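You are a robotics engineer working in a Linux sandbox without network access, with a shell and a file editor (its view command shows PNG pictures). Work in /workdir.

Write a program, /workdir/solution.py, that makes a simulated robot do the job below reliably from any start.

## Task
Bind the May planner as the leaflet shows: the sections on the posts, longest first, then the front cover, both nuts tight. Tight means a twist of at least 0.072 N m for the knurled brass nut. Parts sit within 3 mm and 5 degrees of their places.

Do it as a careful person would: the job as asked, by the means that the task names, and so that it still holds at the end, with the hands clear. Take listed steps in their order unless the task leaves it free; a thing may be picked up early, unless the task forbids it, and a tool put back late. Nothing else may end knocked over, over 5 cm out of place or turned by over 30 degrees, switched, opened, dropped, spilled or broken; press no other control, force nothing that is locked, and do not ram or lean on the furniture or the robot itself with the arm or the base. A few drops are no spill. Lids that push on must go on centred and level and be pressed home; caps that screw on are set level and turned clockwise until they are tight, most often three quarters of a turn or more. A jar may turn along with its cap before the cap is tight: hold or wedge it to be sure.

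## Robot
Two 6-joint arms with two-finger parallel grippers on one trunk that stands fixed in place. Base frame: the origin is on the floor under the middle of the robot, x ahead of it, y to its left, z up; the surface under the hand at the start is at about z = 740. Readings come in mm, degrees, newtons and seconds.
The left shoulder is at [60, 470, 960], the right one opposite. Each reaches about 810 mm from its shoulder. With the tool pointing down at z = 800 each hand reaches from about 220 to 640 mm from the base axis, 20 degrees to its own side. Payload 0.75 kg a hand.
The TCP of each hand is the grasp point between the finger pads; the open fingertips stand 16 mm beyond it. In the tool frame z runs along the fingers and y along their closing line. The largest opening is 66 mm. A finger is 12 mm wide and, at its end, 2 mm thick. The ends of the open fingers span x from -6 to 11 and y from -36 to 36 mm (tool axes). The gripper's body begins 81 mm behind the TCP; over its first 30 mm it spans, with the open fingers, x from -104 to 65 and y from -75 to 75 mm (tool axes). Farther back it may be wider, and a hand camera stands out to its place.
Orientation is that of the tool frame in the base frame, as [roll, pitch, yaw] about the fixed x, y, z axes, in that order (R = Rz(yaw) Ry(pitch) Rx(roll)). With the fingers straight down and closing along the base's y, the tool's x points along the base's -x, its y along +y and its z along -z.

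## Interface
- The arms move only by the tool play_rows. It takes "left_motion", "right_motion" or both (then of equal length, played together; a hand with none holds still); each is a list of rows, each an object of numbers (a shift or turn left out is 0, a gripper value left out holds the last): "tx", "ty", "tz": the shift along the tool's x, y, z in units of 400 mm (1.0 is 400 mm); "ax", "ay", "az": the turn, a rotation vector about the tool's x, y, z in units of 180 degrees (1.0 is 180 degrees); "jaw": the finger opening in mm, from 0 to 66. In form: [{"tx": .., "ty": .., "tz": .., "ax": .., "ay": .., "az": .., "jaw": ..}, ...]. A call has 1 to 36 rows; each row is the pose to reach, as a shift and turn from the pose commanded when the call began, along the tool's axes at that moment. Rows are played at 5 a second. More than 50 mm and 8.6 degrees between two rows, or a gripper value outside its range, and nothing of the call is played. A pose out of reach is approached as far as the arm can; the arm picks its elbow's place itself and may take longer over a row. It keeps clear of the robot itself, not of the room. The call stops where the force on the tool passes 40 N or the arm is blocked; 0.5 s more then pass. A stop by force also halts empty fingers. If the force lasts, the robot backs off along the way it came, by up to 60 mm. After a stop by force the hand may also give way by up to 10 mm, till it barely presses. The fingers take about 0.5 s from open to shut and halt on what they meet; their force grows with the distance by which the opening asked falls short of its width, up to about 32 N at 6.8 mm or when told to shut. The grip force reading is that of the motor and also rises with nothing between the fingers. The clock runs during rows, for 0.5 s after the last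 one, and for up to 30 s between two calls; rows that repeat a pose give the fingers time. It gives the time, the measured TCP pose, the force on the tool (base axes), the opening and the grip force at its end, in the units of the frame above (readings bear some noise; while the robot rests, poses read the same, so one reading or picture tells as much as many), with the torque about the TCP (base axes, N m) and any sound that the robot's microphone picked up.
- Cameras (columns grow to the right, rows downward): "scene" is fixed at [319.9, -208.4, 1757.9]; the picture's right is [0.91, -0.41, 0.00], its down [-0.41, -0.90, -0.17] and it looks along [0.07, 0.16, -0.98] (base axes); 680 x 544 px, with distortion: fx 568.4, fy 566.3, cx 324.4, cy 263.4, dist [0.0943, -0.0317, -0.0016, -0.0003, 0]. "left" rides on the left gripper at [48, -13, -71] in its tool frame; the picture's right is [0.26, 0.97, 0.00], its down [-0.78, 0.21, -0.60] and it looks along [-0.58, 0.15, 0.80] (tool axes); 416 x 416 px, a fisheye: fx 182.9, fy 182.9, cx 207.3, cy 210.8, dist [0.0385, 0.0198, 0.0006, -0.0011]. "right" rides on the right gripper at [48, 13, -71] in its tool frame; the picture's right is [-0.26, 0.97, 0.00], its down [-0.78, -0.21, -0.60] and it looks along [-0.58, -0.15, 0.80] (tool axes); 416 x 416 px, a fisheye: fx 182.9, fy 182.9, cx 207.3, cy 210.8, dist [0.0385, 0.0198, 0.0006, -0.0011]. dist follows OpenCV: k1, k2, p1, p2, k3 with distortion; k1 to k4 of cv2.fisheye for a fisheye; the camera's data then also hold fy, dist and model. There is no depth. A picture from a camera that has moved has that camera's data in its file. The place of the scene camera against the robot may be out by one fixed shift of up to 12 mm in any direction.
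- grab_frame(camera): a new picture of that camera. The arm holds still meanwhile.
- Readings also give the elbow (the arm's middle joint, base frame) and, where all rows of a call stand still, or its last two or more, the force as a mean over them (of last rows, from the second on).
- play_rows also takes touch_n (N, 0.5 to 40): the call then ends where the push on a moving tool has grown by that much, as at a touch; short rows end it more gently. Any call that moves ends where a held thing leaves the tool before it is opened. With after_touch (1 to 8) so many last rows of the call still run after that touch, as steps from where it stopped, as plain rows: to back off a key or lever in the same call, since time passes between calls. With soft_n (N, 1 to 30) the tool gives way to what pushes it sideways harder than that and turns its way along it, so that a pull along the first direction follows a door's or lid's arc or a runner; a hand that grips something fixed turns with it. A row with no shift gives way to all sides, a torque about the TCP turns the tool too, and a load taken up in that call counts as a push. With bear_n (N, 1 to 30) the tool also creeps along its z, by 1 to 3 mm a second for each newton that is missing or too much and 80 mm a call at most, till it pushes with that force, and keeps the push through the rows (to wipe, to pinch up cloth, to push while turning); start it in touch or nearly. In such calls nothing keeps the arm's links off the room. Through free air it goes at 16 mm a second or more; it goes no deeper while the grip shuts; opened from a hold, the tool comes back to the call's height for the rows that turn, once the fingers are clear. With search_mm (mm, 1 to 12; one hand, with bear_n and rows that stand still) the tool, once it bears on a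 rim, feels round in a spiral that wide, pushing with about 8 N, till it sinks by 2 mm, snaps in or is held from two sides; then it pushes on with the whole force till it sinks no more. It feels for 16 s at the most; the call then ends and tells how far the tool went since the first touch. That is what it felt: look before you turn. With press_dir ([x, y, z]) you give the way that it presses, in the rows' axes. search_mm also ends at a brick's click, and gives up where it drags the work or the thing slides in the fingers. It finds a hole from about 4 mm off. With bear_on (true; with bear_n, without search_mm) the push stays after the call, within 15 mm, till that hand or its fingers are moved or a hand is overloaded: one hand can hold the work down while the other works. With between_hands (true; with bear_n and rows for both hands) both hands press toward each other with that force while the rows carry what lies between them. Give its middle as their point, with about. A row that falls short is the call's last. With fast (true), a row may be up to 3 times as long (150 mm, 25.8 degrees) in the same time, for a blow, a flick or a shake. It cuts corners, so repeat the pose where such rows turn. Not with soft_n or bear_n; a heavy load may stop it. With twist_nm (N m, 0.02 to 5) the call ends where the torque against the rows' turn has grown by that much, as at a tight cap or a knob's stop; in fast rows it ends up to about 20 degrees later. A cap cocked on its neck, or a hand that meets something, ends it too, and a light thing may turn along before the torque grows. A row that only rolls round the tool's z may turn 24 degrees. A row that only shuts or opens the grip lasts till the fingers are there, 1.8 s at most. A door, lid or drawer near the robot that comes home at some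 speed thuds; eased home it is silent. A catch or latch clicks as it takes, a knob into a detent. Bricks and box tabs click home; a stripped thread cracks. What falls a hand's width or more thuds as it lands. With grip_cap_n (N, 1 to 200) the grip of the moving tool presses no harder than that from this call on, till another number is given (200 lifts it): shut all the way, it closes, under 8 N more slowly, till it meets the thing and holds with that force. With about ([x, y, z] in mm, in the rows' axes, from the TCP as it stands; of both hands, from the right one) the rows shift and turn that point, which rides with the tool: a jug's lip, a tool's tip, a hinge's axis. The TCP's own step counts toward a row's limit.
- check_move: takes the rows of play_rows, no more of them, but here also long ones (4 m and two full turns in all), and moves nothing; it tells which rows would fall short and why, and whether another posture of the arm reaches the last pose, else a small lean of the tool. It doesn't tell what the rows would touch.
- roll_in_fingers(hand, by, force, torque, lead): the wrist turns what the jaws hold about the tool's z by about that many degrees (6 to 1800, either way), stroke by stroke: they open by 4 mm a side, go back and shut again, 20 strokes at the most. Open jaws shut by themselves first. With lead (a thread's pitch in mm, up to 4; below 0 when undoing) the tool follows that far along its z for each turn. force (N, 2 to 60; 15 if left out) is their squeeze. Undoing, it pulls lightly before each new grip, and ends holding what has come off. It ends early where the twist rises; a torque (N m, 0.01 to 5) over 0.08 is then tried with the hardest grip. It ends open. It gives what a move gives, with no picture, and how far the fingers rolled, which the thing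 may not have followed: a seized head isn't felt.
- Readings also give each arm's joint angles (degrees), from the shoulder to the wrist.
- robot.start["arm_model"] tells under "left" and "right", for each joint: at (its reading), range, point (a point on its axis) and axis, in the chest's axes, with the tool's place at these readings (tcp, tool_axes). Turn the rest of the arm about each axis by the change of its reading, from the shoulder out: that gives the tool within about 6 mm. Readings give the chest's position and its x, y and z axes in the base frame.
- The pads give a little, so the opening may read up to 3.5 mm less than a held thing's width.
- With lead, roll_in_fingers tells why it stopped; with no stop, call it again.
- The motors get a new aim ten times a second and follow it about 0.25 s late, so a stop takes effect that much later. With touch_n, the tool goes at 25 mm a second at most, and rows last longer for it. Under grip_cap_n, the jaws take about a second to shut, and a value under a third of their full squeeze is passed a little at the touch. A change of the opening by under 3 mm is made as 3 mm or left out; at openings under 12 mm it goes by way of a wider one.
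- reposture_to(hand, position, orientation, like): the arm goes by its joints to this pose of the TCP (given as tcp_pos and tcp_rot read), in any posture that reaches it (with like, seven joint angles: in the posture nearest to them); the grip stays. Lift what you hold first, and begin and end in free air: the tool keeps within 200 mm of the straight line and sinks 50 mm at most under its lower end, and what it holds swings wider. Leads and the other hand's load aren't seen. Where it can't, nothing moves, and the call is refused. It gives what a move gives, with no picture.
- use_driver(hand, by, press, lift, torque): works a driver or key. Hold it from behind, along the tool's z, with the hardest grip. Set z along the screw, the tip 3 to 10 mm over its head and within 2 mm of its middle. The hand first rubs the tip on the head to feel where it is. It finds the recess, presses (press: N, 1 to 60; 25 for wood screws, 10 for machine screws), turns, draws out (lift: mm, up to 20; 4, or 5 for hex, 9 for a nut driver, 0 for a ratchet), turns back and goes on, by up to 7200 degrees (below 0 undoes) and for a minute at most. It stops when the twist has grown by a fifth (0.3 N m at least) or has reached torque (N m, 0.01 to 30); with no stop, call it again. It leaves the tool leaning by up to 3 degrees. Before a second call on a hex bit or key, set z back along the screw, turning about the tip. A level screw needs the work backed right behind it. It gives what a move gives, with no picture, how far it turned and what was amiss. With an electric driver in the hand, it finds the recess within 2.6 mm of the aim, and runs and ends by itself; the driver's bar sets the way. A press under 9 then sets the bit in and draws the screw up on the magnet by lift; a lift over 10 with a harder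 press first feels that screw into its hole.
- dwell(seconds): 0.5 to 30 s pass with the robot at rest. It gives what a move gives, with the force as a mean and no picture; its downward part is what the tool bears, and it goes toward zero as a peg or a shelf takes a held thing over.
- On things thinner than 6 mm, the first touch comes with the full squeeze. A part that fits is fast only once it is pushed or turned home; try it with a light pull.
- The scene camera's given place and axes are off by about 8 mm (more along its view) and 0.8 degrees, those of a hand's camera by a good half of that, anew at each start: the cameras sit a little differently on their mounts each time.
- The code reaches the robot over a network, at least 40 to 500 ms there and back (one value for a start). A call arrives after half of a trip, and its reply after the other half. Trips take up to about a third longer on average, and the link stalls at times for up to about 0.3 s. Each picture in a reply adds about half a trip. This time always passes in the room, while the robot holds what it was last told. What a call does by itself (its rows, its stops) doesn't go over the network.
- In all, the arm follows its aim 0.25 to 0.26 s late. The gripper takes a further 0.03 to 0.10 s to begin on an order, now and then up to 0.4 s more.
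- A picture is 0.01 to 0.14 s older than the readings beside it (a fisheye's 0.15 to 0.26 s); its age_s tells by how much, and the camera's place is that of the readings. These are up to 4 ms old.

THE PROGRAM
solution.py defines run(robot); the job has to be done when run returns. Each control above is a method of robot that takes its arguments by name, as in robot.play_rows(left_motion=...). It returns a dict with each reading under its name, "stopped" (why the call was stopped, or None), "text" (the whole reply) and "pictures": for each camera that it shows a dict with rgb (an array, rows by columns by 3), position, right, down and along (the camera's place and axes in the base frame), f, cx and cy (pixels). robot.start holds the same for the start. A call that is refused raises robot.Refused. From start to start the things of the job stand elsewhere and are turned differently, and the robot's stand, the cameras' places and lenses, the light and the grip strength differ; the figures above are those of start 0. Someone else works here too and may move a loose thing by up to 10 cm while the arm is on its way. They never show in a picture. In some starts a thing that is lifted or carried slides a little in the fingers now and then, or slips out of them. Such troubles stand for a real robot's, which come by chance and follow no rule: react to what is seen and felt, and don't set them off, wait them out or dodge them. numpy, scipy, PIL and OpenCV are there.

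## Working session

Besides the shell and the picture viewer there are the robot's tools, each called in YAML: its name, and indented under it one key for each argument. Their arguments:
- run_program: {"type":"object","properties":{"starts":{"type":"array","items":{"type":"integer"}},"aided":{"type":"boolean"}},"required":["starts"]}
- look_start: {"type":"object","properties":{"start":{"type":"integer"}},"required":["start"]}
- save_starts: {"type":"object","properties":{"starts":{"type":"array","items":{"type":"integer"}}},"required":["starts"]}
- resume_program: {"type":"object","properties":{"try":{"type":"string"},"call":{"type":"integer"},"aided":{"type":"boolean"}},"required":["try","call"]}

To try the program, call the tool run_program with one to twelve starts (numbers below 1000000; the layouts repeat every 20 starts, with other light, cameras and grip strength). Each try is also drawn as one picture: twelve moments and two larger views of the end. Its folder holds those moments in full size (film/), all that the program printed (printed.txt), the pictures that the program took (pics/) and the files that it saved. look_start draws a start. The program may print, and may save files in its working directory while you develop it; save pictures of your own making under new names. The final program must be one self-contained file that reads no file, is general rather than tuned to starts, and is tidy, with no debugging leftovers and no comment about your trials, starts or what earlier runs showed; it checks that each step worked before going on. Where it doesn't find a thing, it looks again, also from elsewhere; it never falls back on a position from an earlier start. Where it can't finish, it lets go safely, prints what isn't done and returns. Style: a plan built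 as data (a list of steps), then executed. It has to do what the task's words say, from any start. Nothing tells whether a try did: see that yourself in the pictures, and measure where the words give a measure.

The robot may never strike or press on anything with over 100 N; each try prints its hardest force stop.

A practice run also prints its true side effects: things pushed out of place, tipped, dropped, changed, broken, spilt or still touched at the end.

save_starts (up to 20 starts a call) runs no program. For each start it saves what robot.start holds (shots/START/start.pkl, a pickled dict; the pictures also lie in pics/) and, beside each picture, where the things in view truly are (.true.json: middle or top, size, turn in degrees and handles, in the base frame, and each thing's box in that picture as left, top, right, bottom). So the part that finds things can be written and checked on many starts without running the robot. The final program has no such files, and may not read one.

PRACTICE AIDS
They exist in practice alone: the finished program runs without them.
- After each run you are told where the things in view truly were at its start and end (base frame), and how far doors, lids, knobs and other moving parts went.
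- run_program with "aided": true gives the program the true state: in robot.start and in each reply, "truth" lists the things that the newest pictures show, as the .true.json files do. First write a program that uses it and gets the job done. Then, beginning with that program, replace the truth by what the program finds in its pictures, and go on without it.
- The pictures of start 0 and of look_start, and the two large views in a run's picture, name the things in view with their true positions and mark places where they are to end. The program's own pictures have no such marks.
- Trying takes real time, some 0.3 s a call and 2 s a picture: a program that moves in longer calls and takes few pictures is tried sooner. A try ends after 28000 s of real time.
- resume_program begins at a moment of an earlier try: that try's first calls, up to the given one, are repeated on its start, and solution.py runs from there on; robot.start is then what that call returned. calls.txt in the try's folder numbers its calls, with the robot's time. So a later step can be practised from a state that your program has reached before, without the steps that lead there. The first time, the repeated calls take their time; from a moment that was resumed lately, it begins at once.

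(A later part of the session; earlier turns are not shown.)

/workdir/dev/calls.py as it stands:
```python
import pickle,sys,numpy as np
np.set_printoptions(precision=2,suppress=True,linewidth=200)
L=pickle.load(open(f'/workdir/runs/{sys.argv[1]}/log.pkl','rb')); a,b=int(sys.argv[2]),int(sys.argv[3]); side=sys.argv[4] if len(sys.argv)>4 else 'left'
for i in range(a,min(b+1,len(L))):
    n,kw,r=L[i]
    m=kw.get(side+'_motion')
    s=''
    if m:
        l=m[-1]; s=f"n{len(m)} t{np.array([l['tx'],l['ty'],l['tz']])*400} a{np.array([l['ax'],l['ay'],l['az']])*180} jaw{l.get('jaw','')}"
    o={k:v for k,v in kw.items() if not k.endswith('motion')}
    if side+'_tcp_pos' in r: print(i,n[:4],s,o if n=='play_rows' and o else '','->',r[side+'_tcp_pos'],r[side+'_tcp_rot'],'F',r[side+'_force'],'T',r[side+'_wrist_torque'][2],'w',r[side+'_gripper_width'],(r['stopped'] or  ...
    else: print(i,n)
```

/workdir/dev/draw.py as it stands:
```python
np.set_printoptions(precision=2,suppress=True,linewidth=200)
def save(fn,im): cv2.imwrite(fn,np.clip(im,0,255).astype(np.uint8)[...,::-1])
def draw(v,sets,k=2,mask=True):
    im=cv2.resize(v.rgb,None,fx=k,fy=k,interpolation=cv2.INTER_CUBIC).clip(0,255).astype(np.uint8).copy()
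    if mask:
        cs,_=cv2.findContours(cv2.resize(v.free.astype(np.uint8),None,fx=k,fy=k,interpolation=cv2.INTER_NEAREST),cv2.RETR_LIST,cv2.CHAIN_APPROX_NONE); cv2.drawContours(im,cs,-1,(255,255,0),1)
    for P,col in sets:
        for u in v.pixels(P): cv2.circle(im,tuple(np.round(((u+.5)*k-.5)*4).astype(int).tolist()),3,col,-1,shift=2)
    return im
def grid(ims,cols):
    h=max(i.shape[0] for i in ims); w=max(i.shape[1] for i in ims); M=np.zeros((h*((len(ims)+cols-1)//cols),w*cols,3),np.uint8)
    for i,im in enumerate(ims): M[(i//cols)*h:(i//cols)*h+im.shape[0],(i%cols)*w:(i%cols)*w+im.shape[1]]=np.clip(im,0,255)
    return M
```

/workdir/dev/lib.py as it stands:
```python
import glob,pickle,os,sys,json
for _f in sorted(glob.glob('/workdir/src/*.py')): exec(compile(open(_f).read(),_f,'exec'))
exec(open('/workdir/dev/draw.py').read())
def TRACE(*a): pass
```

```bash
cd /workdir && python dev/calls.py 020_start7 459 540 | cut -c1-230
```

```text
459 grab_frame
460 play n4 t[0.34 1.11 3.61] a[-0.38 -0.   -0.09] jaw  -> [472.0, 164.0, 820.5] [174.8, 2.5, 177.1] F [0.1, 1.0, 0.8] T -0.01 w 14.8 
461 play n4 t[ 0.02 -0.1   3.51] a[-0.04 -0.09  0.03] jaw  -> [472.3, 163.5, 818.9] [174.8, 2.6, 177.1] F [-0.2, 0.2, -0.2] T -0.03 w 14.8 
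462 play n3 t[0.26 0.41 2.59] a[-0.17  0.    0.06] jaw  -> [472.9, 163.0, 817.4] [175.0, 2.8, 177.1] F [-0.7, 0.9, 0.7] T 0.02 w 14.8 
463 play n3 t[0.75 0.99 1.11] a[-0.31  0.19  0.1 ] jaw  -> [472.7, 163.4, 815.6] [174.7, 2.8, 177.2] F [0.1, -0.1, 0.5] T -0.01 w 14.3 
464 play n2 t[0.45 0.62 0.05] a[-0.18  0.13  0.19] jaw  -> [472.8, 163.9, 814.3] [174.7, 2.9, 177.1] F [2.9, 0.3, -0.3] T -0.01 w 14.3 
465 play n3 t[ 0.4  -0.04  1.49] a[-0.02  0.08  0.04] jaw  -> [472.9, 164.1, 814.0] [174.5, 3.0, 176.9] F [0.1, -0.8, 2.5] T -0.02 w 14.3 
466 play n3 t[ 0.45 -0.15  1.47] a[ 0.01  0.09 -0.05] jaw  -> [473.1, 164.1, 813.8] [174.5, 3.1, 176.9] F [2.7, -0.6, 5.7] T -0.07 w 14.3 
467 play n10 t[0. 0. 0.] a[  0.     0.   173.86] jaw {'twist_nm': 0.07} -> [469.7, 163.4, 813.4] [-174.6, -3.0, 3.4] F [-1.6, 2.2, 6.0] T 0.08 w 14.3 
468 play n6 t[0. 0. 0.] a[0. 0. 0.] jaw30.0  -> [470.0, 164.1, 810.4] [-174.4, -3.0, 3.3] F [-0.3, 0.0, 1.6] T 0.0 w 30.4 
469 play n15 t[0. 0. 0.] a[-0.  -0.  90.4] jaw  -> [468.4, 162.9, 809.4] [-177.2, 5.5, -87.7] F [1.1, -0.3, 1.3] T -0.06 w 30.4 
470 play n4 t[-2.82 -1.36  0.33] a[ 0.4  -0.82  0.05] jaw  -> [468.5, 164.7, 809.7] [-176.9, 6.2, -87.6] F [-1.9, 0.7, 1.4] T 0.03 w 30.4 
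471 play n3 t[-0.99 -1.13  0.16] a[ 0.33 -0.29 -0.  ] jaw  -> [469.0, 166.5, 810.0] [-176.8, 6.7, -87.4] F [-1.2, 1.4, 1.1] T -0.02 w 30.4 
472 play n2 t[ 0.78 -0.57 -0.  ] a[ 0.16  0.22 -0.04] jaw  -> [470.4, 166.1, 810.0] [-176.5, 6.6, -87.5] F [-1.6, 0.8, 2.7] T -0.05 w 30.7 
473 play n6 t[0. 0. 0.] a[0. 0. 0.] jaw6.0 {'grip_cap_n': 21} -> [469.9, 165.8, 810.0] [-176.6, 6.6, -87.5] F [-2.3, 0.3, 2.1] T -0.04 w 14.3 
474 play n15 t[0. 0. 0.] a[  0.     0.   -90.06] jaw {'twist_nm': 0.07} -> [469.8, 163.6, 809.9] [-173.7, -3.8, 2.5] F [-1.0, 0.3, 3.6] T 0.03 w 14.3 
475 play n6 t[0. 0. 0.] a[0. 0. 0.] jaw30.0  -> [470.8, 166.2, 810.4] [-173.4, -3.7, 2.6] F [-1.6, 0.9, 3.3] T 0.0 w 30.2 
476 play n15 t[0. 0. 0.] a[-0.   -0.   90.58] jaw  -> [472.5, 172.6, 809.0] [-176.6, 7.2, -87.9] F [-3.5, 4.9, 5.6] T -0.19 w 30.9 
477 play n8 t[ 6.64  2.81 -2.71] a[-0.08 -0.39 -0.05] jaw  -> [471.8, 172.9, 808.9] [-176.9, 7.6, -87.1] F [-3.7, 5.5, 1.2] T -0.12 w 30.4 
478 play n8 t[ 6.96  2.44 -4.17] a[ 0.03  0.08 -0.02] jaw  -> [472.9, 172.5, 810.6] [-177.1, 8.3, -86.6] F [-3.9, 8.9, 1.0] T -0.17 w 30.4 
479 play n8 t[ 6.92  3.67 -2.54] a[ 0.02  0.09 -0.01] jaw  -> [473.5, 171.6, 812.2] [-177.0, 8.6, -86.1] F [-3.1, 10.0, 3.4] T -0.21 w 30.7 
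480 play n7 t[ 6.22  4.4  -1.11] a[ 0.01  0.09 -0.01] jaw  -> [471.4, 164.5, 813.7] [-176.6, 8.5, -85.9] F [-3.3, 11.0, 1.5] T -0.19 w 30.4 
481 play n3 t[-0.16  0.97  1.69] a[-0.23 -0.09  0.03] jaw  -> [471.3, 164.4, 813.6] [-176.6, 8.5, -85.9] F [-0.5, 8.7, 1.9] T -0.17 w 30.4 
482 play n3 t[-0.21  0.91  1.61] a[-0.21 -0.11  0.03] jaw  -> [471.4, 163.9, 812.7] [-176.6, 8.4, -85.9] F [-0.3, 10.9, 1.2] T -0.21 w 30.2 
483 play n2 t[-0.54  0.86  0.77] a[-0.22 -0.18  0.04] jaw  -> [471.1, 163.9, 812.4] [-176.7, 8.5, -85.9] F [-0.1, 8.9, 1.9] T -0.17 w 30.2 
484 play n3 t[-1.19  1.26  0.13] a[-0.36 -0.34  0.08] jaw  -> [468.2, 163.9, 811.7] [-177.2, 8.9, -86.0] F [-1.0, 8.2, 0.9] T -0.1 w 30.2 
485 play n3 t[-0.97 -1.55  0.43] a[ 0.46 -0.29 -0.02] jaw  -> [468.0, 163.7, 811.3] [-177.2, 8.9, -86.0] F [0.0, 8.2, 2.7] T -0.14 w 30.4 
486 play n3 t[-1.14 -1.74  0.49] a[ 0.51 -0.34 -0.02] jaw  -> [468.1, 164.0, 810.2] [-177.0, 9.3, -86.0] F [-2.7, 8.8, 1.4] T -0.13 w 30.4 
487 play n3 t[-0.76 -1.6   0.38] a[ 0.47 -0.23 -0.03] jaw  -> [469.6, 164.2, 810.4] [-176.1, 9.7, -86.0] F [-0.9, 6.6, 1.8] T -0.11 w 30.4 
488 play n6 t[0. 0. 0.] a[0. 0. 0.] jaw6.0 {'grip_cap_n': 21} -> [463.1, 160.6, 808.0] [-176.9, 10.0, -86.6] F [-5.7, 9.8, 2.7] T -0.04 w 7.0 
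489 play n6 t[0. 0. 0.] a[0. 0. 0.] jaw22.0  -> [464.3, 160.1, 808.4] [-176.7, 9.7, -86.5] F [-2.7, 7.0, 5.0] T 0.06 w 21.8 
490 play n3 t[  7.72   4.88 -26.23] a[0.36 1.32 0.76] jaw  -> [462.0, 157.1, 818.9] [-176.7, 9.7, -86.4] F [1.2, 5.1, -1.9] T -0.03 w 22.4 
491 play n4 t[ -1.98  -0.96 -13.09] a[ 0.   -0.    0.01] jaw  -> [458.5, 153.2, 833.4] [-176.7, 9.2, -86.8] F [-0.8, 4.1, -1.0] T 0.05 w 22.1 
492 play n22 t[-326.26   29.34  -49.4 ] a[-4.23 25.28  4.86] jaw66.0  -> [407.1, 449.8, 926.9] [179.3, -18.8, -93.6] F [0.7, 0.1, -1.3] T 0.02 w 65.5 
493 play   -> [407.4, 449.8, 927.4] [179.3, -18.8, -93.6] F [0.6, 0.0, -0.8] T 0.03 w 65.5 
494 play   -> [407.5, 450.0, 927.8] [179.4, -18.8, -93.7] F [0.8, -0.9, 0.0] T 0.03 w 65.5 
495 play n22 t[236.26 -70.62 199.22] a[-16.99 -17.37  88.13] jaw30.0  -> [460.8, 161.2, 821.0] [176.0, 0.5, 176.8] F [-2.2, 1.7, 0.8] T 0.03 w 29.6 
496 grab_frame
497 play n6 t[0. 0. 0.] a[0. 0. 0.] jaw30.0  -> [460.9, 161.1, 820.9] [176.0, 0.5, 176.8] F [-1.9, 1.4, 0.7] T 0.04 w 29.6 
498 play n6 t[0. 0. 0.] a[  0.    -0.   -97.68] jaw  -> [462.1, 160.9, 819.0] [-178.8, 3.9, -86.0] F [-0.1, 0.4, 0.4] T -0.04 w 29.6 
499 play n20 t[ 12.68 -35.3   -0.27] a[0.25 0.31 0.22] jaw  -> [495.0, 151.6, 820.2] [-178.9, 3.9, -86.1] F [-4.4, 3.4, 1.2] T 0.0 w 29.9 
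500 play n4 t[1.47 1.13 3.39] a[-0.26  0.39 -0.02] jaw  -> [497.0, 150.9, 817.0] [-178.7, 3.5, -85.9] F [-3.0, 2.9, 3.0] T -0.03 w 29.9 
501 play n4 t[1.03 2.06 3.4 ] a[-0.52  0.27  0.11] jaw  -> [495.5, 150.2, 813.1] [-179.5, 3.2, -86.1] F [-3.5, 2.7, 1.0] T -0.04 w 29.9 
502 play n4 t[0.68 1.2  3.45] a[-0.29  0.17  0.01] jaw  -> [495.9, 149.9, 811.9] [-179.5, 3.0, -86.1] F [-1.9, 2.7, 2.2] T -0.04 w 29.9 
503 play n4 t[0.49 1.36 3.46] a[-0.34  0.12  0.02] jaw  -> [494.0, 149.0, 808.0] [-180.0, 2.8, -85.9] F [-3.6, 1.6, 2.4] T -0.04 w 29.9 
504 play n4 t[0.11 0.37 3.15] a[-0.06  0.01  0.12] jaw  -> [493.9, 148.9, 807.7] [179.9, 2.8, -85.9] F [-4.7, 3.9, 5.7] T -0.03 w 30.2 
505 play n3 t[0.04 0.28 2.85] a[-0.04 -0.    0.  ] jaw  -> [494.1, 149.2, 807.1] [-180.0, 2.7, -85.9] F [-2.4, 2.9, 11.0] T -0.11 w 30.4 
506 play n3 t[0.15 0.37 2.25] a[-0.08  0.03  0.  ] jaw  -> [494.2, 149.0, 807.0] [-179.9, 2.7, -85.9] F [-3.9, 4.8, 12.7] T -0.13 w 30.7 
507 play n3 t[0.05 0.41 2.15] a[-0.09  0.    0.  ] jaw  -> [494.2, 148.8, 806.8] [179.9, 2.5, -86.1] F [-7.6, 6.3, 14.5] T -0.09 w 30.4 
508 play n6 t[0. 0. 0.] a[0. 0. 0.] jaw6.0 {'grip_cap_n': 21} -> [493.8, 147.6, 808.3] [179.9, 2.3, -86.2] F [-6.5, 6.0, 15.9] T -0.09 w 14.3 
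509 play n15 t[0. 0. 0.] a[  0.    -0.   -93.45] jaw {'twist_nm': 0.07} -> [498.8, 144.8, 807.8] [179.3, 1.4, -149.1] F [1.4, -0.7, 1.9] T 0.0 w 15.3 stopped in row 5 (left hand): the torque grew by the amount asked; the commanded
510 play n6 t[0. 0. 0.] a[0. 0. 0.] jaw30.0  -> [498.5, 145.0, 807.8] [179.1, 1.4, -148.9] F [0.2, -0.4, -0.6] T -0.01 w 30.2 
511 play n5 t[0. 0. 0.] a[ -0.     0.   -66.24] jaw  -> [502.2, 154.9, 807.9] [-179.3, 2.2, -82.4] F [-0.7, 4.5, 4.1] T -0.15 w 30.2 
512 play n9 t[-1.04  7.3  -8.89] a[ 0.37 -0.38 -0.32] jaw  -> [494.4, 155.5, 807.4] [-179.4, 2.8, -81.4] F [3.5, 0.7, -0.7] T -0.08 w 30.2 
513 play n7 t[6.34 3.3  8.28] a[-0.59 -0.45 -0.  ] jaw  -> [487.3, 138.5, 811.0] [-179.2, 2.2, -82.5] F [-2.3, 2.8, 0.9] T 0.0 w 30.2 
514 play n10 t[-13.28 -11.63  -7.79] a[ 0.54  0.38 -0.11] jaw  -> [490.4, 145.6, 808.7] [-179.4, 2.2, -82.6] F [1.7, -4.1, -0.4] T 0.0 w 30.4 
515 play n4 t[-1.41 -1.28  3.44] a[ 0.44 -0.4   0.03] jaw  -> [491.0, 146.9, 807.8] [-179.3, 2.3, -82.7] F [-0.9, -1.9, -0.3] T 0.03 w 30.4 
516 play n4 t[-0.83 -0.93  2.92] a[ 0.34 -0.24 -0.03] jaw  -> [492.5, 148.7, 807.9] [-179.0, 2.5, -82.7] F [-0.7, -0.4, 2.6] T 0.02 w 30.4 
517 play n4 t[-0.06 -0.07  3.03] a[ 0.1  -0.02 -0.05] jaw  -> [493.6, 148.7, 808.0] [-178.7, 2.4, -82.8] F [-1.7, -2.4, 3.3] T -0.03 w 30.7 
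518 play n4 t[-0.14  0.48  3.14] a[-0.06 -0.05 -0.09] jaw  -> [494.4, 148.7, 808.1] [-178.4, 2.3, -82.8] F [-1.9, -0.3, 7.2] T -0.06 w 30.7 
519 play n4 t[-0.18  0.91  3.25] a[-0.18 -0.06  0.01] jaw  -> [494.7, 148.6, 808.3] [-178.1, 2.0, -82.8] F [-1.8, -1.6, 9.1] T -0.03 w 30.7 
520 play n4 t[-0.28  1.09  3.46] a[-0.23 -0.09  0.01] jaw  -> [494.8, 148.6, 808.3] [-178.1, 2.0, -82.7] F [-4.7, 3.1, 9.0] T -0.13 w 30.7 
521 play n4 t[-0.28  1.12  3.46] a[-0.24 -0.09  0.01] jaw  -> [495.0, 148.7, 808.3] [-178.0, 1.9, -82.6] F [-3.7, 2.1, 11.6] T -0.16 w 30.7 
522 play n4 t[-0.25  1.22  3.47] a[-0.27 -0.08  0.01] jaw  -> [495.0, 148.7, 808.0] [-178.0, 1.7, -82.6] F [-5.4, 2.2, 13.9] T -0.08 w 30.7 
523 play n6 t[0. 0. 0.] a[0. 0. 0.] jaw45.7  -> [497.6, 150.4, 807.0] [-177.9, 1.4, -82.2] F [-0.1, 0.0, 12.6] T -0.01 w 46.0 
524 play n3 t[  0.12 -12.26 -41.4 ] a[ 1.9   2.03 -0.37] jaw  -> [500.5, 158.4, 819.3] [-178.0, 1.9, -81.5] F [0.2, -0.3, -0.2] T 0.04 w 45.8 
525 play n4 t[-0.18 -0.44 -7.71] a[ 0.   -0.   -0.01] jaw  -> [501.0, 158.3, 826.5] [-178.0, 1.9, -81.6] F [0.6, -0.2, -2.2] T 0.02 w 45.8 
526 play n21 t[-296.19   28.19  -86.2 ] a[-5.09 18.34 11.47] jaw66.0  -> [431.8, 441.1, 924.2] [179.4, -18.2, -93.5] F [3.1, -0.5, -0.7] T 0.01 w 65.8 
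527 play   -> [431.6, 441.2, 924.3] [179.4, -18.2, -93.5] F [2.4, 0.3, -0.6] T 0.0 w 65.8 
528 play   -> [431.4, 441.2, 924.3] [179.3, -18.2, -93.5] F [1.7, -0.8, -1.4] T 0.04 w 65.8 
529 play n22 t[245.23 -70.42 205.93] a[-17.08 -17.12  89.5 ] jaw30.0  -> [495.2, 159.8, 818.5] [175.7, 1.1, 177.4] F [-1.5, 8.4, 10.8] T 0.05 w 28.6 
530 grab_frame
531 play n6 t[0. 0. 0.] a[0. 0. 0.] jaw30.0  -> [495.7, 159.8, 818.5] [175.7, 1.2, 177.4] F [-0.3, 7.1, 10.4] T 0.03 w 28.9 
532 play n6 t[0. 0. 0.] a[  0.   -0.  -99.1] jaw  -> [490.7, 162.2, 811.9] [-179.7, 5.6, -85.1] F [-6.3, 11.8, 12.9] T -0.37 w 30.9 
533 play n14 t[-7.45 22.61 -3.4 ] a[-0.68 -0.81  1.66] jaw  -> [463.9, 162.2, 798.8] [179.3, 6.5, -86.4] F [3.3, 0.6, -0.6] T -0.11 w 29.9 
534 play n11 t[ -6.82 -12.07 -15.42] a[ 0.24  0.17 -0.15] jaw  -> [466.8, 161.6, 811.1] [178.7, 6.3, -86.8] F [0.5, 0.9, -2.4] T -0.07 w 29.9 
535 play n7 t[-4.87 -3.49  4.23] a[-0.37 -0.42  0.04] jaw  -> [469.9, 159.8, 815.4] [178.9, 5.9, -87.0] F [-0.7, 0.1, 0.1] T 0.01 w 29.9 
536 play n7 t[-7.25 -0.34 -1.02] a[0.05 0.   0.02] jaw  -> [472.0, 165.5, 814.1] [178.9, 5.9, -86.9] F [2.6, -2.5, -1.2] T 0.03 w 29.9 
537 play n3 t[-0.14  0.64  2.26] a[-0.15 -0.08  0.01] jaw  -> [471.4, 165.9, 812.1] [178.9, 5.8, -86.9] F [4.1, -2.2, -1.7] T 0.02 w 29.9 
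538 play n6 t[0. 0. 0.] a[0. 0. 0.] jaw6.0 {'grip_cap_n': 21} -> [471.4, 166.1, 812.4] [178.9, 5.8, -86.9] F [2.1, -1.9, -0.6] T 0.03 w 5.7 
539 play n6 t[0. 0. 0.] a[0. 0. 0.] jaw20.7  -> [471.5, 166.2, 812.5] [179.0, 5.8, -86.9] F [2.3, -2.1, -1.2] T 0.01 w 20.8 
540 play n3 t[  0.08  -1.62 -17.62] a[ 0.41  0.6  -0.15] jaw  -> [470.6, 166.3, 826.0] [178.9, 5.8, -87.0] F [0.3, 0.2, -0.7] T 0.02 w 20.8 
```

```bash
cd /workdir && for s in 2 4 5 10 8 9; do echo "== $s"; grep -h "twists\|SOUND\|stopped" runs/020_start$s/dbg.txt | cut -c1-260; done; sed -n '/^\[488/,/^\[533/p' runs/020_start7/dbg.txt | grep track; python - <<'E'
import pickle
L=pickle.load(open('/workdir/runs/020_start7/log.pkl','rb'))
print(L[509][2]['text'][:900])
E
```

```text
== 2
[521/87] stroke stopped 14.2 -0.07 25.0
[557/87] twists [ 0.03  0.04  0.02  0.02  0.07 -0.01  0.02  0.09  0.01  0.09  0.05  0.1   0.04  0.08  0.03  0.04  0.06  0.03  0.04  0.07  0.06  0.06  0.05  0.01  0.05  0.04  0.05  0.07  0.    0.  ]
[572/87] stroke stopped 14.5 -0.12 87.0
[607/87] twists [-0.01  0.02  0.04  0.04  0.04  0.07  0.05  0.11  0.07  0.1   0.07  0.13  0.02  0.05  0.09  0.    0.07  0.03 -0.03  0.04  0.03  0.   -0.02  0.03  0.07  0.09  0.08  0.1   0.1   0.12]
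[613/87] stroke stopped 14.5 -0.15 -120.0
[650/87] twists [ 0.02  0.02  0.08  0.02  0.03  0.01  0.01  0.03  0.05  0.03  0.02  0.06  0.07  0.06  0.04  0.03  0.06 -0.01  0.07  0.03  0.05  0.02  0.02  0.02  0.04  0.06  0.07  0.02  0.05  0.04]
[655/87] stroke stopped 15.1 0.0 -119.0
[668/87] twists [0.01 0.06 0.03 0.04 0.04 0.05 0.1  0.17 0.2  0.17]
[754/94] stroke stopped 14.5 -0.15 7.0
[788/94] twists [0.03 0.03 0.   0.04 0.   0.02 0.1  0.13 0.   0.06 0.06 0.05 0.06 0.01 0.02 0.02 0.02 0.07 0.13 0.15 0.08 0.12 0.11 0.11 0.1  0.13 0.11 0.1  0.12 0.09]
[792/94] stroke stopped 14.8 0.0 -96.0
[820/94] twists [ 0.02  0.01  0.03  0.02  0.03  0.01  0.09  0.1   0.05  0.05  0.07  0.03  0.03  0.04  0.   -0.01  0.07  0.1   0.14  0.12  0.12  0.16  0.11  0.17]
== 4
[491/88] stroke stopped 14.3 -0.08 -33.0
[518/88] twists [ 0.01  0.03  0.01  0.04 -0.02  0.05  0.09  0.06  0.06  0.02  0.07  0.04  0.09  0.13  0.11  0.06  0.1   0.12  0.13  0.12  0.16  0.14  0.17]
[613/96] stroke stopped 14.3 -0.13 -41.0
[629/96] twists [0.08 0.03 0.05 0.02 0.02 0.01 0.07 0.12 0.13 0.18 0.15]
== 5
[505/83] stroke stopped 14.4 -0.11 -14.0
[544/83] twists [ 0.06 -0.03  0.03 -0.03  0.07  0.03  0.06  0.08  0.08  0.03  0.04  0.03  0.03  0.01 -0.01 -0.01  0.06  0.06  0.05  0.09  0.06  0.08  0.11  0.09  0.12  0.07  0.12  0.09  0.09  0.11]
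[553/83] stroke stopped 14.6 -0.16 -130.0
[586/83] twists [0.04 0.02 0.02 0.03 0.04 0.02 0.06 0.11 0.15 0.1  0.1  0.12 0.14 0.08 0.04 0.1  0.1  0.05 0.07 0.05 0.05 0.03 0.04 0.02 0.03 0.   0.01 0.04 0.07 0.13]
[590/83] stroke stopped 14.8 0.03 -120.0
[625/83] twists [ 0.02  0.04  0.02  0.05  0.04  0.01  0.1   0.1   0.18  0.15  0.14  0.13  0.13  0.15  0.13  0.05  0.13  0.11  0.07  0.11  0.1   0.08  0.08  0.04  0.04  0.04  0.   -0.03 -0.01  0.02]
[629/83] stroke stopped 14.8 0.0 -115.0
[663/83] twists [ 0.05  0.04  0.07 -0.01  0.03  0.06  0.02  0.    0.1   0.14  0.1   0.09  0.09  0.11  0.07  0.12  0.15  0.13  0.12  0.09  0.04  0.07  0.07  0.07  0.04  0.1   0.06  0.03  0.02  0.01]
[668/83] stroke stopped 15.1 -0.04 -110.0
[702/83] twists [ 0.02  0.02  0.02  0.01  0.02 -0.02 -0.01  0.02  0.07  0.09  0.07  0.12  0.13  0.11  0.15  0.11  0.12  0.11  0.07  0.09  0.12  0.07  0.08  0.11  0.06  0.07  0.06  0.05  0.06  0.03]
[707/83] stroke stopped 14.7 0.01 -110.0
[726/83] twists [ 0.04  0.02 -0.02  0.01  0.04  0.01  0.01  0.04 -0.01 -0.03  0.11  0.1   0.14  0.14  0.13  0.16]
[815/89] stroke stopped 14.5 -0.16 -7.0
[850/89] twists [ 0.01  0.02  0.01  0.03  0.02  0.02  0.1   0.09  0.05  0.06  0.03  0.03  0.03  0.06  0.03  0.03 -0.02  0.02  0.01  0.01  0.03  0.11  0.09  0.13  0.1   0.14  0.14  0.09  0.11  0.13]
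[855/89] stroke stopped 14.6 -0.04 -133.0
[889/89] twists [ 0.01  0.03 -0.01  0.03  0.04  0.03  0.1   0.11  0.1   0.09  0.08  0.06  0.09  0.09  0.07 -0.02  0.01  0.05  0.01 -0.02 -0.02 -0.06  0.    0.07  0.08  0.16  0.12  0.09  0.06  0.12]
[896/89] stroke stopped 14.5 -0.03 -131.0
[929/89] twists [ 0.06  0.06  0.03 -0.01  0.03 -0.03  0.12  0.05  0.06  0.08  0.07  0.08  0.07  0.09  0.05  0.11  0.08  0.    0.02  0.01  0.04  0.02  0.03  0.02  0.04  0.1   0.07  0.14  0.15  0.13]
[935/89] stroke stopped 14.6 -0.02 -128.0
[968/89] twists [0.04 0.04 0.   0.05 0.05 0.02 0.12 0.09 0.1  0.1  0.1  0.1  0.07 0.07 0.09 0.08 0.06 0.05 0.07 0.06 0.05 0.06 0.03 0.01 0.   0.02 0.07 0.12 0.13 0.09]
[972/89] stroke stopped 14.8 0.0 -123.0
[1005/89] twists [ 0.   -0.02  0.01  0.03  0.05  0.06  0.14  0.14  0.15  0.16  0.09  0.12  0.1   0.08  0.13  0.08  0.08  0.09  0.13  0.07  0.06  0.07  0.04  0.03  0.06  0.01  0.    0.07  0.07  0.12]
[1009/89] stroke stopped 14.7 0.02 -120.0
[1023/89] twists [0.01 0.02 0.01 0.   0.03 0.01 0.07 0.09 0.16 0.11 0.18]
== 10
[488/86] stroke stopped 14.4 -0.12 -34.0
[516/86] twists [0.03 0.02 0.03 0.01 0.03 0.   0.02 0.09 0.04 0.06 0.19 0.12 0.07 0.1  0.08 0.1  0.16 0.12 0.17]
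[608/92] stroke stopped 14.4 -0.15 -15.0
[637/92] twists [ 0.03  0.02  0.04  0.04  0.06  0.04  0.08  0.08  0.1   0.08  0.07  0.11  0.02  0.04  0.06 -0.01  0.03  0.11  0.15  0.17  0.14  0.15  0.13  0.16  0.21]
== 8
[58/16] SETBACK stopped in row 6 (left hand): the held thing left the tool; the commanded pose is now the measured one
[566/91] stroke stopped 14.4 -0.12 -5.0
[604/91] twists [0.02 0.03 0.01 0.01 0.03 0.02 0.07 0.05 0.13 0.09 0.14 0.12 0.13 0.1  0.12 0.07 0.1  0.08 0.09 0.09 0.09 0.09 0.11 0.04 0.03 0.05 0.04 0.06 0.06 0.07]
[609/91] stroke stopped 14.7 -0.01 -120.0
[626/91] twists [-0.01  0.   -0.02  0.02  0.06  0.08  0.    0.08  0.09  0.17  0.13  0.18]
[692/97] stroke stopped 14.1 -0.05 128.0
[730/97] twists [ 0.01  0.04 -0.01  0.01  0.01  0.02  0.04  0.06  0.05  0.02  0.06  0.06  0.06  0.05  0.06  0.02  0.    0.02  0.04  0.03  0.08  0.02  0.02  0.03  0.08  0.04  0.01  0.03  0.05  0.02]
== 9
[55/16] SETBACK stopped in row 5 (left hand): the held thing left the tool; the commanded pose is now the measured one
[179/36] SETBACK stopped in row 5 (right hand): the held thing left the tool; the commanded pose is now the measured one
[547/100] stroke stopped 14.4 -0.13 -29.0
[578/100] twists [ 0.04  0.03  0.06  0.03  0.06  0.    0.   -0.01  0.05  0.06  0.09  0.08  0.09  0.13  0.12  0.18  0.12  0.16  0.13  0.14  0.11  0.13  0.17  0.17  0.17]
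[684/107] stroke stopped 14.1 -0.09 -42.0
[496/91] track left 27/89 0.33 at [58. 84. 74.] inn [-0.7  0.4 -1.4  0.8  0.5 -0.4] sig [0.5 0.5 0.5]
[496/91] track left 84/101 0.12 at [ 35. 101.  82.] inn [-23.3  18.    6.9  -0.3  -0.1   0.8] sig [0.4 1.2 0.2]
[530/92] track left 0/60 inf at [93. 82. 73.] inn [0. 0. 0. 0. 0. 0.] sig [0.7 0.8 0.7]
[530/92] track left 60/104 0.07 at [ 77. 110.  73.] inn [-15.9  28.6   0.6  -0.2   0.2   0.7] sig [0.3 0.2 0.5]
clock: 932.6
left_tcp_pos: [498.8, 144.8, 807.8]
left_tcp_rot: [179.3, 1.4, -149.1]
left_force: [1.4, -0.7, 1.9]
left_wrist_torque: [-0.01, -0.03, 0.0]
left_gripper_width: 15.3
left_gripper_force: 0.0
left_joint angles: [37.1, 49.0, 0.0, 61.4, -1.6, 69.7, 68.5]
left_elbow: [271.9, 310.2, 1112.0]
right_tcp_pos: [392.9, -294.1, 920.6]
right_tcp_rot: [179.1, -24.3, 87.9]
right_force: [-0.1, -0.3, -0.4]
right_wrist_torque: [0.02, -0.01, -0.01]
right_gripper_width: 66.0
right_gripper_force: 0.0
right_joint angles: [16.0, 4.2, 0.0, 116.3, 28.5, 54.2, 92.4]
right_elbow: [138.0, -448.0, 1255.0]
left joints allow a turn about the tool's z of: [240.0, -100.0]
chest position: [-0.1, -0.1, 959.8]
chest axes: [[1.0, 0.0, 0.0], [0.0, 1.0, 0.0001], [0.0, -0.0001, 1.0]]
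stopped in row 5 (left hand): the torque grew by the amount asked; the commanded pose is now the measured one
```

```bash
cd /workdir && grep -l roll_in_fingers runs/*/calls.txt; cat dev/e5.py dev/e6.py dev/e8.py; ls runs/020_start7/film runs/020_start7/pics | head -30; tail -5 runs/020_start7/calls.txt; du -sh runs
```

```text
runs/015_start0/calls.txt
def run(robot):
    b=Bot(robot); H=('left','right')
    G={'left':T_of((445,110,880),down(-90,12,90)),'right':T_of((440,-200,880),down(90,12,-90))}
    for h in ('right','left'):
        r=robot.reposture_to(hand=h,position=G[h][:3,3].tolist(),orientation=Rot.from_matrix(G[h][:3,:3]).as_euler('xyz',degrees=True).tolist())
        b.cmd[h]=G[h].copy(); b.keep(r,'rep')
    def rec(tag):
        s=tag
        for h in H:
            M=read_pose(b.last,h); D=M[:3,:3]@b.cmd[h][:3,:3].T
            s+=' | %s %s F%s'%((M[:3,3]-b.cmd[h][:3,3]).round(1),np.degrees(Rot.from_matrix(D).as_rotvec()).round(2),b.last[h+'_force'])
        P(b.last['clock'],s)
    up=lambda dz:{h:T_of(G[h][:3,3]+[0,0,dz],G[h][:3,:3]) for h in H}
    def play(zs,**kw):
        a={h+'_motion':[row(np.linalg.inv(b.cmd[h])@up(z)[h]) for z in zs] for h in H}
        r=robot.play_rows(**a,**kw); b.cmd=up(zs[-1]); b.keep(r)
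        if r['stopped']: P(r['stopped'])
    play([15,30,20,10,0]); rec('first')
    for i in range(6): play([0]); rec('still1')
    for i in range(4): play([0]*8); rec('still8')
    for i in range(4): b.keep(robot.dwell(seconds=1)); rec('dwell')
    for i in range(6): play([15,30,20,10,0]); rec('rep0')
    for i in range(6): play([15,30,20,10,0]+[0]*6); rec('rep6')
    for i in range(6): play([15,30]+list(np.linspace(20,0,20))); rec('slow')
    play([15,30,20]); rec('up')
    for z in np.arange(19,7,-1): play([z]); rec('step1')
    for z in np.arange(7.8,6,-0.2): play([z]); rec('step.2')
def experiment(job):
    arm=job.right; leaf=job.leaves['purple section']; robot=job.robot
    for below,force in ((1.5,15),(1.5,15),(3.5,15),(3.5,25),(1.5,25)):
        grasp=hand(arm,(0,-LEAF_GRIP,-leaf.thickness-below),LEAF_LEAN,FINGER_TIP)
        job.go(arm,leaf.T@raised(grasp,22),jaw=OPEN,hold=2,pace=NEAR_PACE)
        view=job.board.glance(arm)
        fit=view.fit_wide(view.board@leaf.T,leaf.edges,spread(3,3,2,1,1,2),pivot=leaf.middle)
        TRACE("leaf",arm,view,fit,leaf.edges,(),view.board@leaf.T)
        leaf.T=inv(view.board)@fit.T; goal=leaf.T@grasp
        job.go(arm,raised(goal,5),pace=3,hold=0); job.go(arm,goal,pace=FINE_PACE,hold=0); job.settle(arm,goal,1.0)
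        job.go(arm,job.where(arm),jaw=45,hold=6,grip_cap_n=force,free=False)
        held=inv(job.where(arm))@leaf.T; TRACE("grip",arm,held); P('below',below,'force',force)
        held=job.measure_held(arm,leaf,held,job.board.glance(arm)); P('in hand',six(inv(held)))
        down=job.where(arm)
        for h in (4,8,12,25):
            stop=job.go(arm,raised(down,h),pace=NEAR_PACE,hold=0)
            held=job.measure_held(arm,leaf,held,job.board.glance(arm)); P(h,'z',job.where(arm)[2,3]-down[2,3],arm.jaw,six(inv(held)))
            if stop: arm.aim=arm.read; break
        job.go(arm,raised(down,0.5),pace=3,hold=0); job.go(arm,job.where(arm),jaw=OPEN,hold=3,free=False)
    # noise
    arm=job.left
    def steps(tag,d,n,rows=1,**kw):
        out=[]
        for i in range(n):
            before=arm.read; part=[pose(np.array(d)*(k+1)/rows)@arm.aim for k in range(rows)]
            r=robot.play_rows(left_motion=[row(inv(arm.aim)@T,None) for T in part],**kw); arm.aim=part[-1]; arm.note(r)
            out.append(np.r_[arm.read[:3,3]-arm.aim[:3,3],turn_of(arm.read@inv(arm.aim))])
        out=np.array(out); P(tag,'\n',out.T.round(1),'\n sd of steps',np.diff(out,axis=0)[3:].std(0))
    steps('down5',(0,0,-5),6,2)
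    steps('down1',(0,0,-1),14)
    steps('zero',(0,0,0),8)
    steps('down1 x4rows',(0,0,-1),14,4)
    steps('down.3',(0,0,-.3),14)
    steps('down1 touch',(0,0,-1),14,1,touch_n=20)
def nuts(job):
    r=job.robot.grab_frame(camera='left')
    P('TRUTH',[{k:v for k,v in t.items() if k not in('name','size','centre')} for t in r.get('truth',[]) if 'nut' in t['name'] and t['centre'][2]>780])
def experiment(job):
    job.slide_board(NUT_STATION); arm=job.left; robot=job.robot
    post=POSTS[0]
    job.pick_nut(arm); job.set_nut(arm,post)
    def st(tag): P(tag,(apply(job.where(arm),(2,0,16.3))-post).round(1),'J6 %.1f'%np.degrees(arm.q[5]),'jaw',arm.jaw,robot.log[-1][2].get('left_gripper_force'),'F',arm.force,'twist',arm.twist)
    st('set'); nuts(job)
    for k in range(12):
        try: arm.roll_to(135,twist_nm=SEATED_TWIST); st('rolled')
        except Setback as e:
            P(e); st('stop'); nuts(job)
            if k>5: break
        job.regrip_nut(arm,post)
    for force in (15,32):
        globals()['NUT_FORCE']=force
        job.regrip_nut(arm,post); st('grip'); nuts(job); out=[]
        for i in range(22):
            arm.roll(1.0 if i<10 else 2.5); out.append((-np.degrees(arm.q[5])+135,-arm.twist,arm.jaw))
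        P(force,'\n',np.array(out).T); st('end'); nuts(job)
    arm.grip(30); nuts(job); job.rise(arm,100)
runs/020_start7/film:
00_0s.png
01_40s.png
02_84s.png
03_144s.png
04_206s.png
05_288s.png
06_397s.png
07_545s.png
08_743s.png
09_935s.png
10_1097s.png
11_1264s.png

runs/020_start7/pics:
000_left.json
000_left.png
000_right.json
000_right.png
000_scene.json
000_scene.png
003_left.json
003_left.png
004_right.json
004_right.png
007_left.json
007_left.png
008_right.json
008_right.png
010_left.json
683 1251.3 s play_rows
684 1253.5 s play_rows
685 1260.0 s play_rows
686 1262.0 s play_rows
687 1263.7 s play_rows
1.1G	runs
```

```bash
cd /workdir && time python dev/replay.py 020_start7 "[89,90,91,92]" 2 2; ls runs/020_start7/pics | tail -40 | head -12
```

```text
Trying to put the yellow section on the posts: stopped in row 1 (left hand): the held thing left the tool; the commanded pose is now the measured one
Trying to put the yellow section on the posts: stopped in row 6 (left hand): the held thing left the tool; the commanded pose is now the measured one
Trying to screw the first nut tight: the fingers missed the nut on its post
Trying to screw the first nut tight: the fingers don't get round the nut
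Trying to screw the first nut tight: the nut has come off its post
Trying to screw the first nut tight: the nut won't go on the post
Trying to screw the first nut tight: the nut won't go on the post
Trying to screw the first nut tight: the nut won't go on the post
Not done: screw the first nut tight; screw the second nut tight; slide the board back to its place
620_left.json
620_left.png
624_left.json
624_left.png
626_left.json
626_left.png
647_left.json
647_left.png
649_left.json
649_left.png
651_left.json
651_left.png
real	0m16.925s
user	0m16.579s
sys	0m0.556s
```

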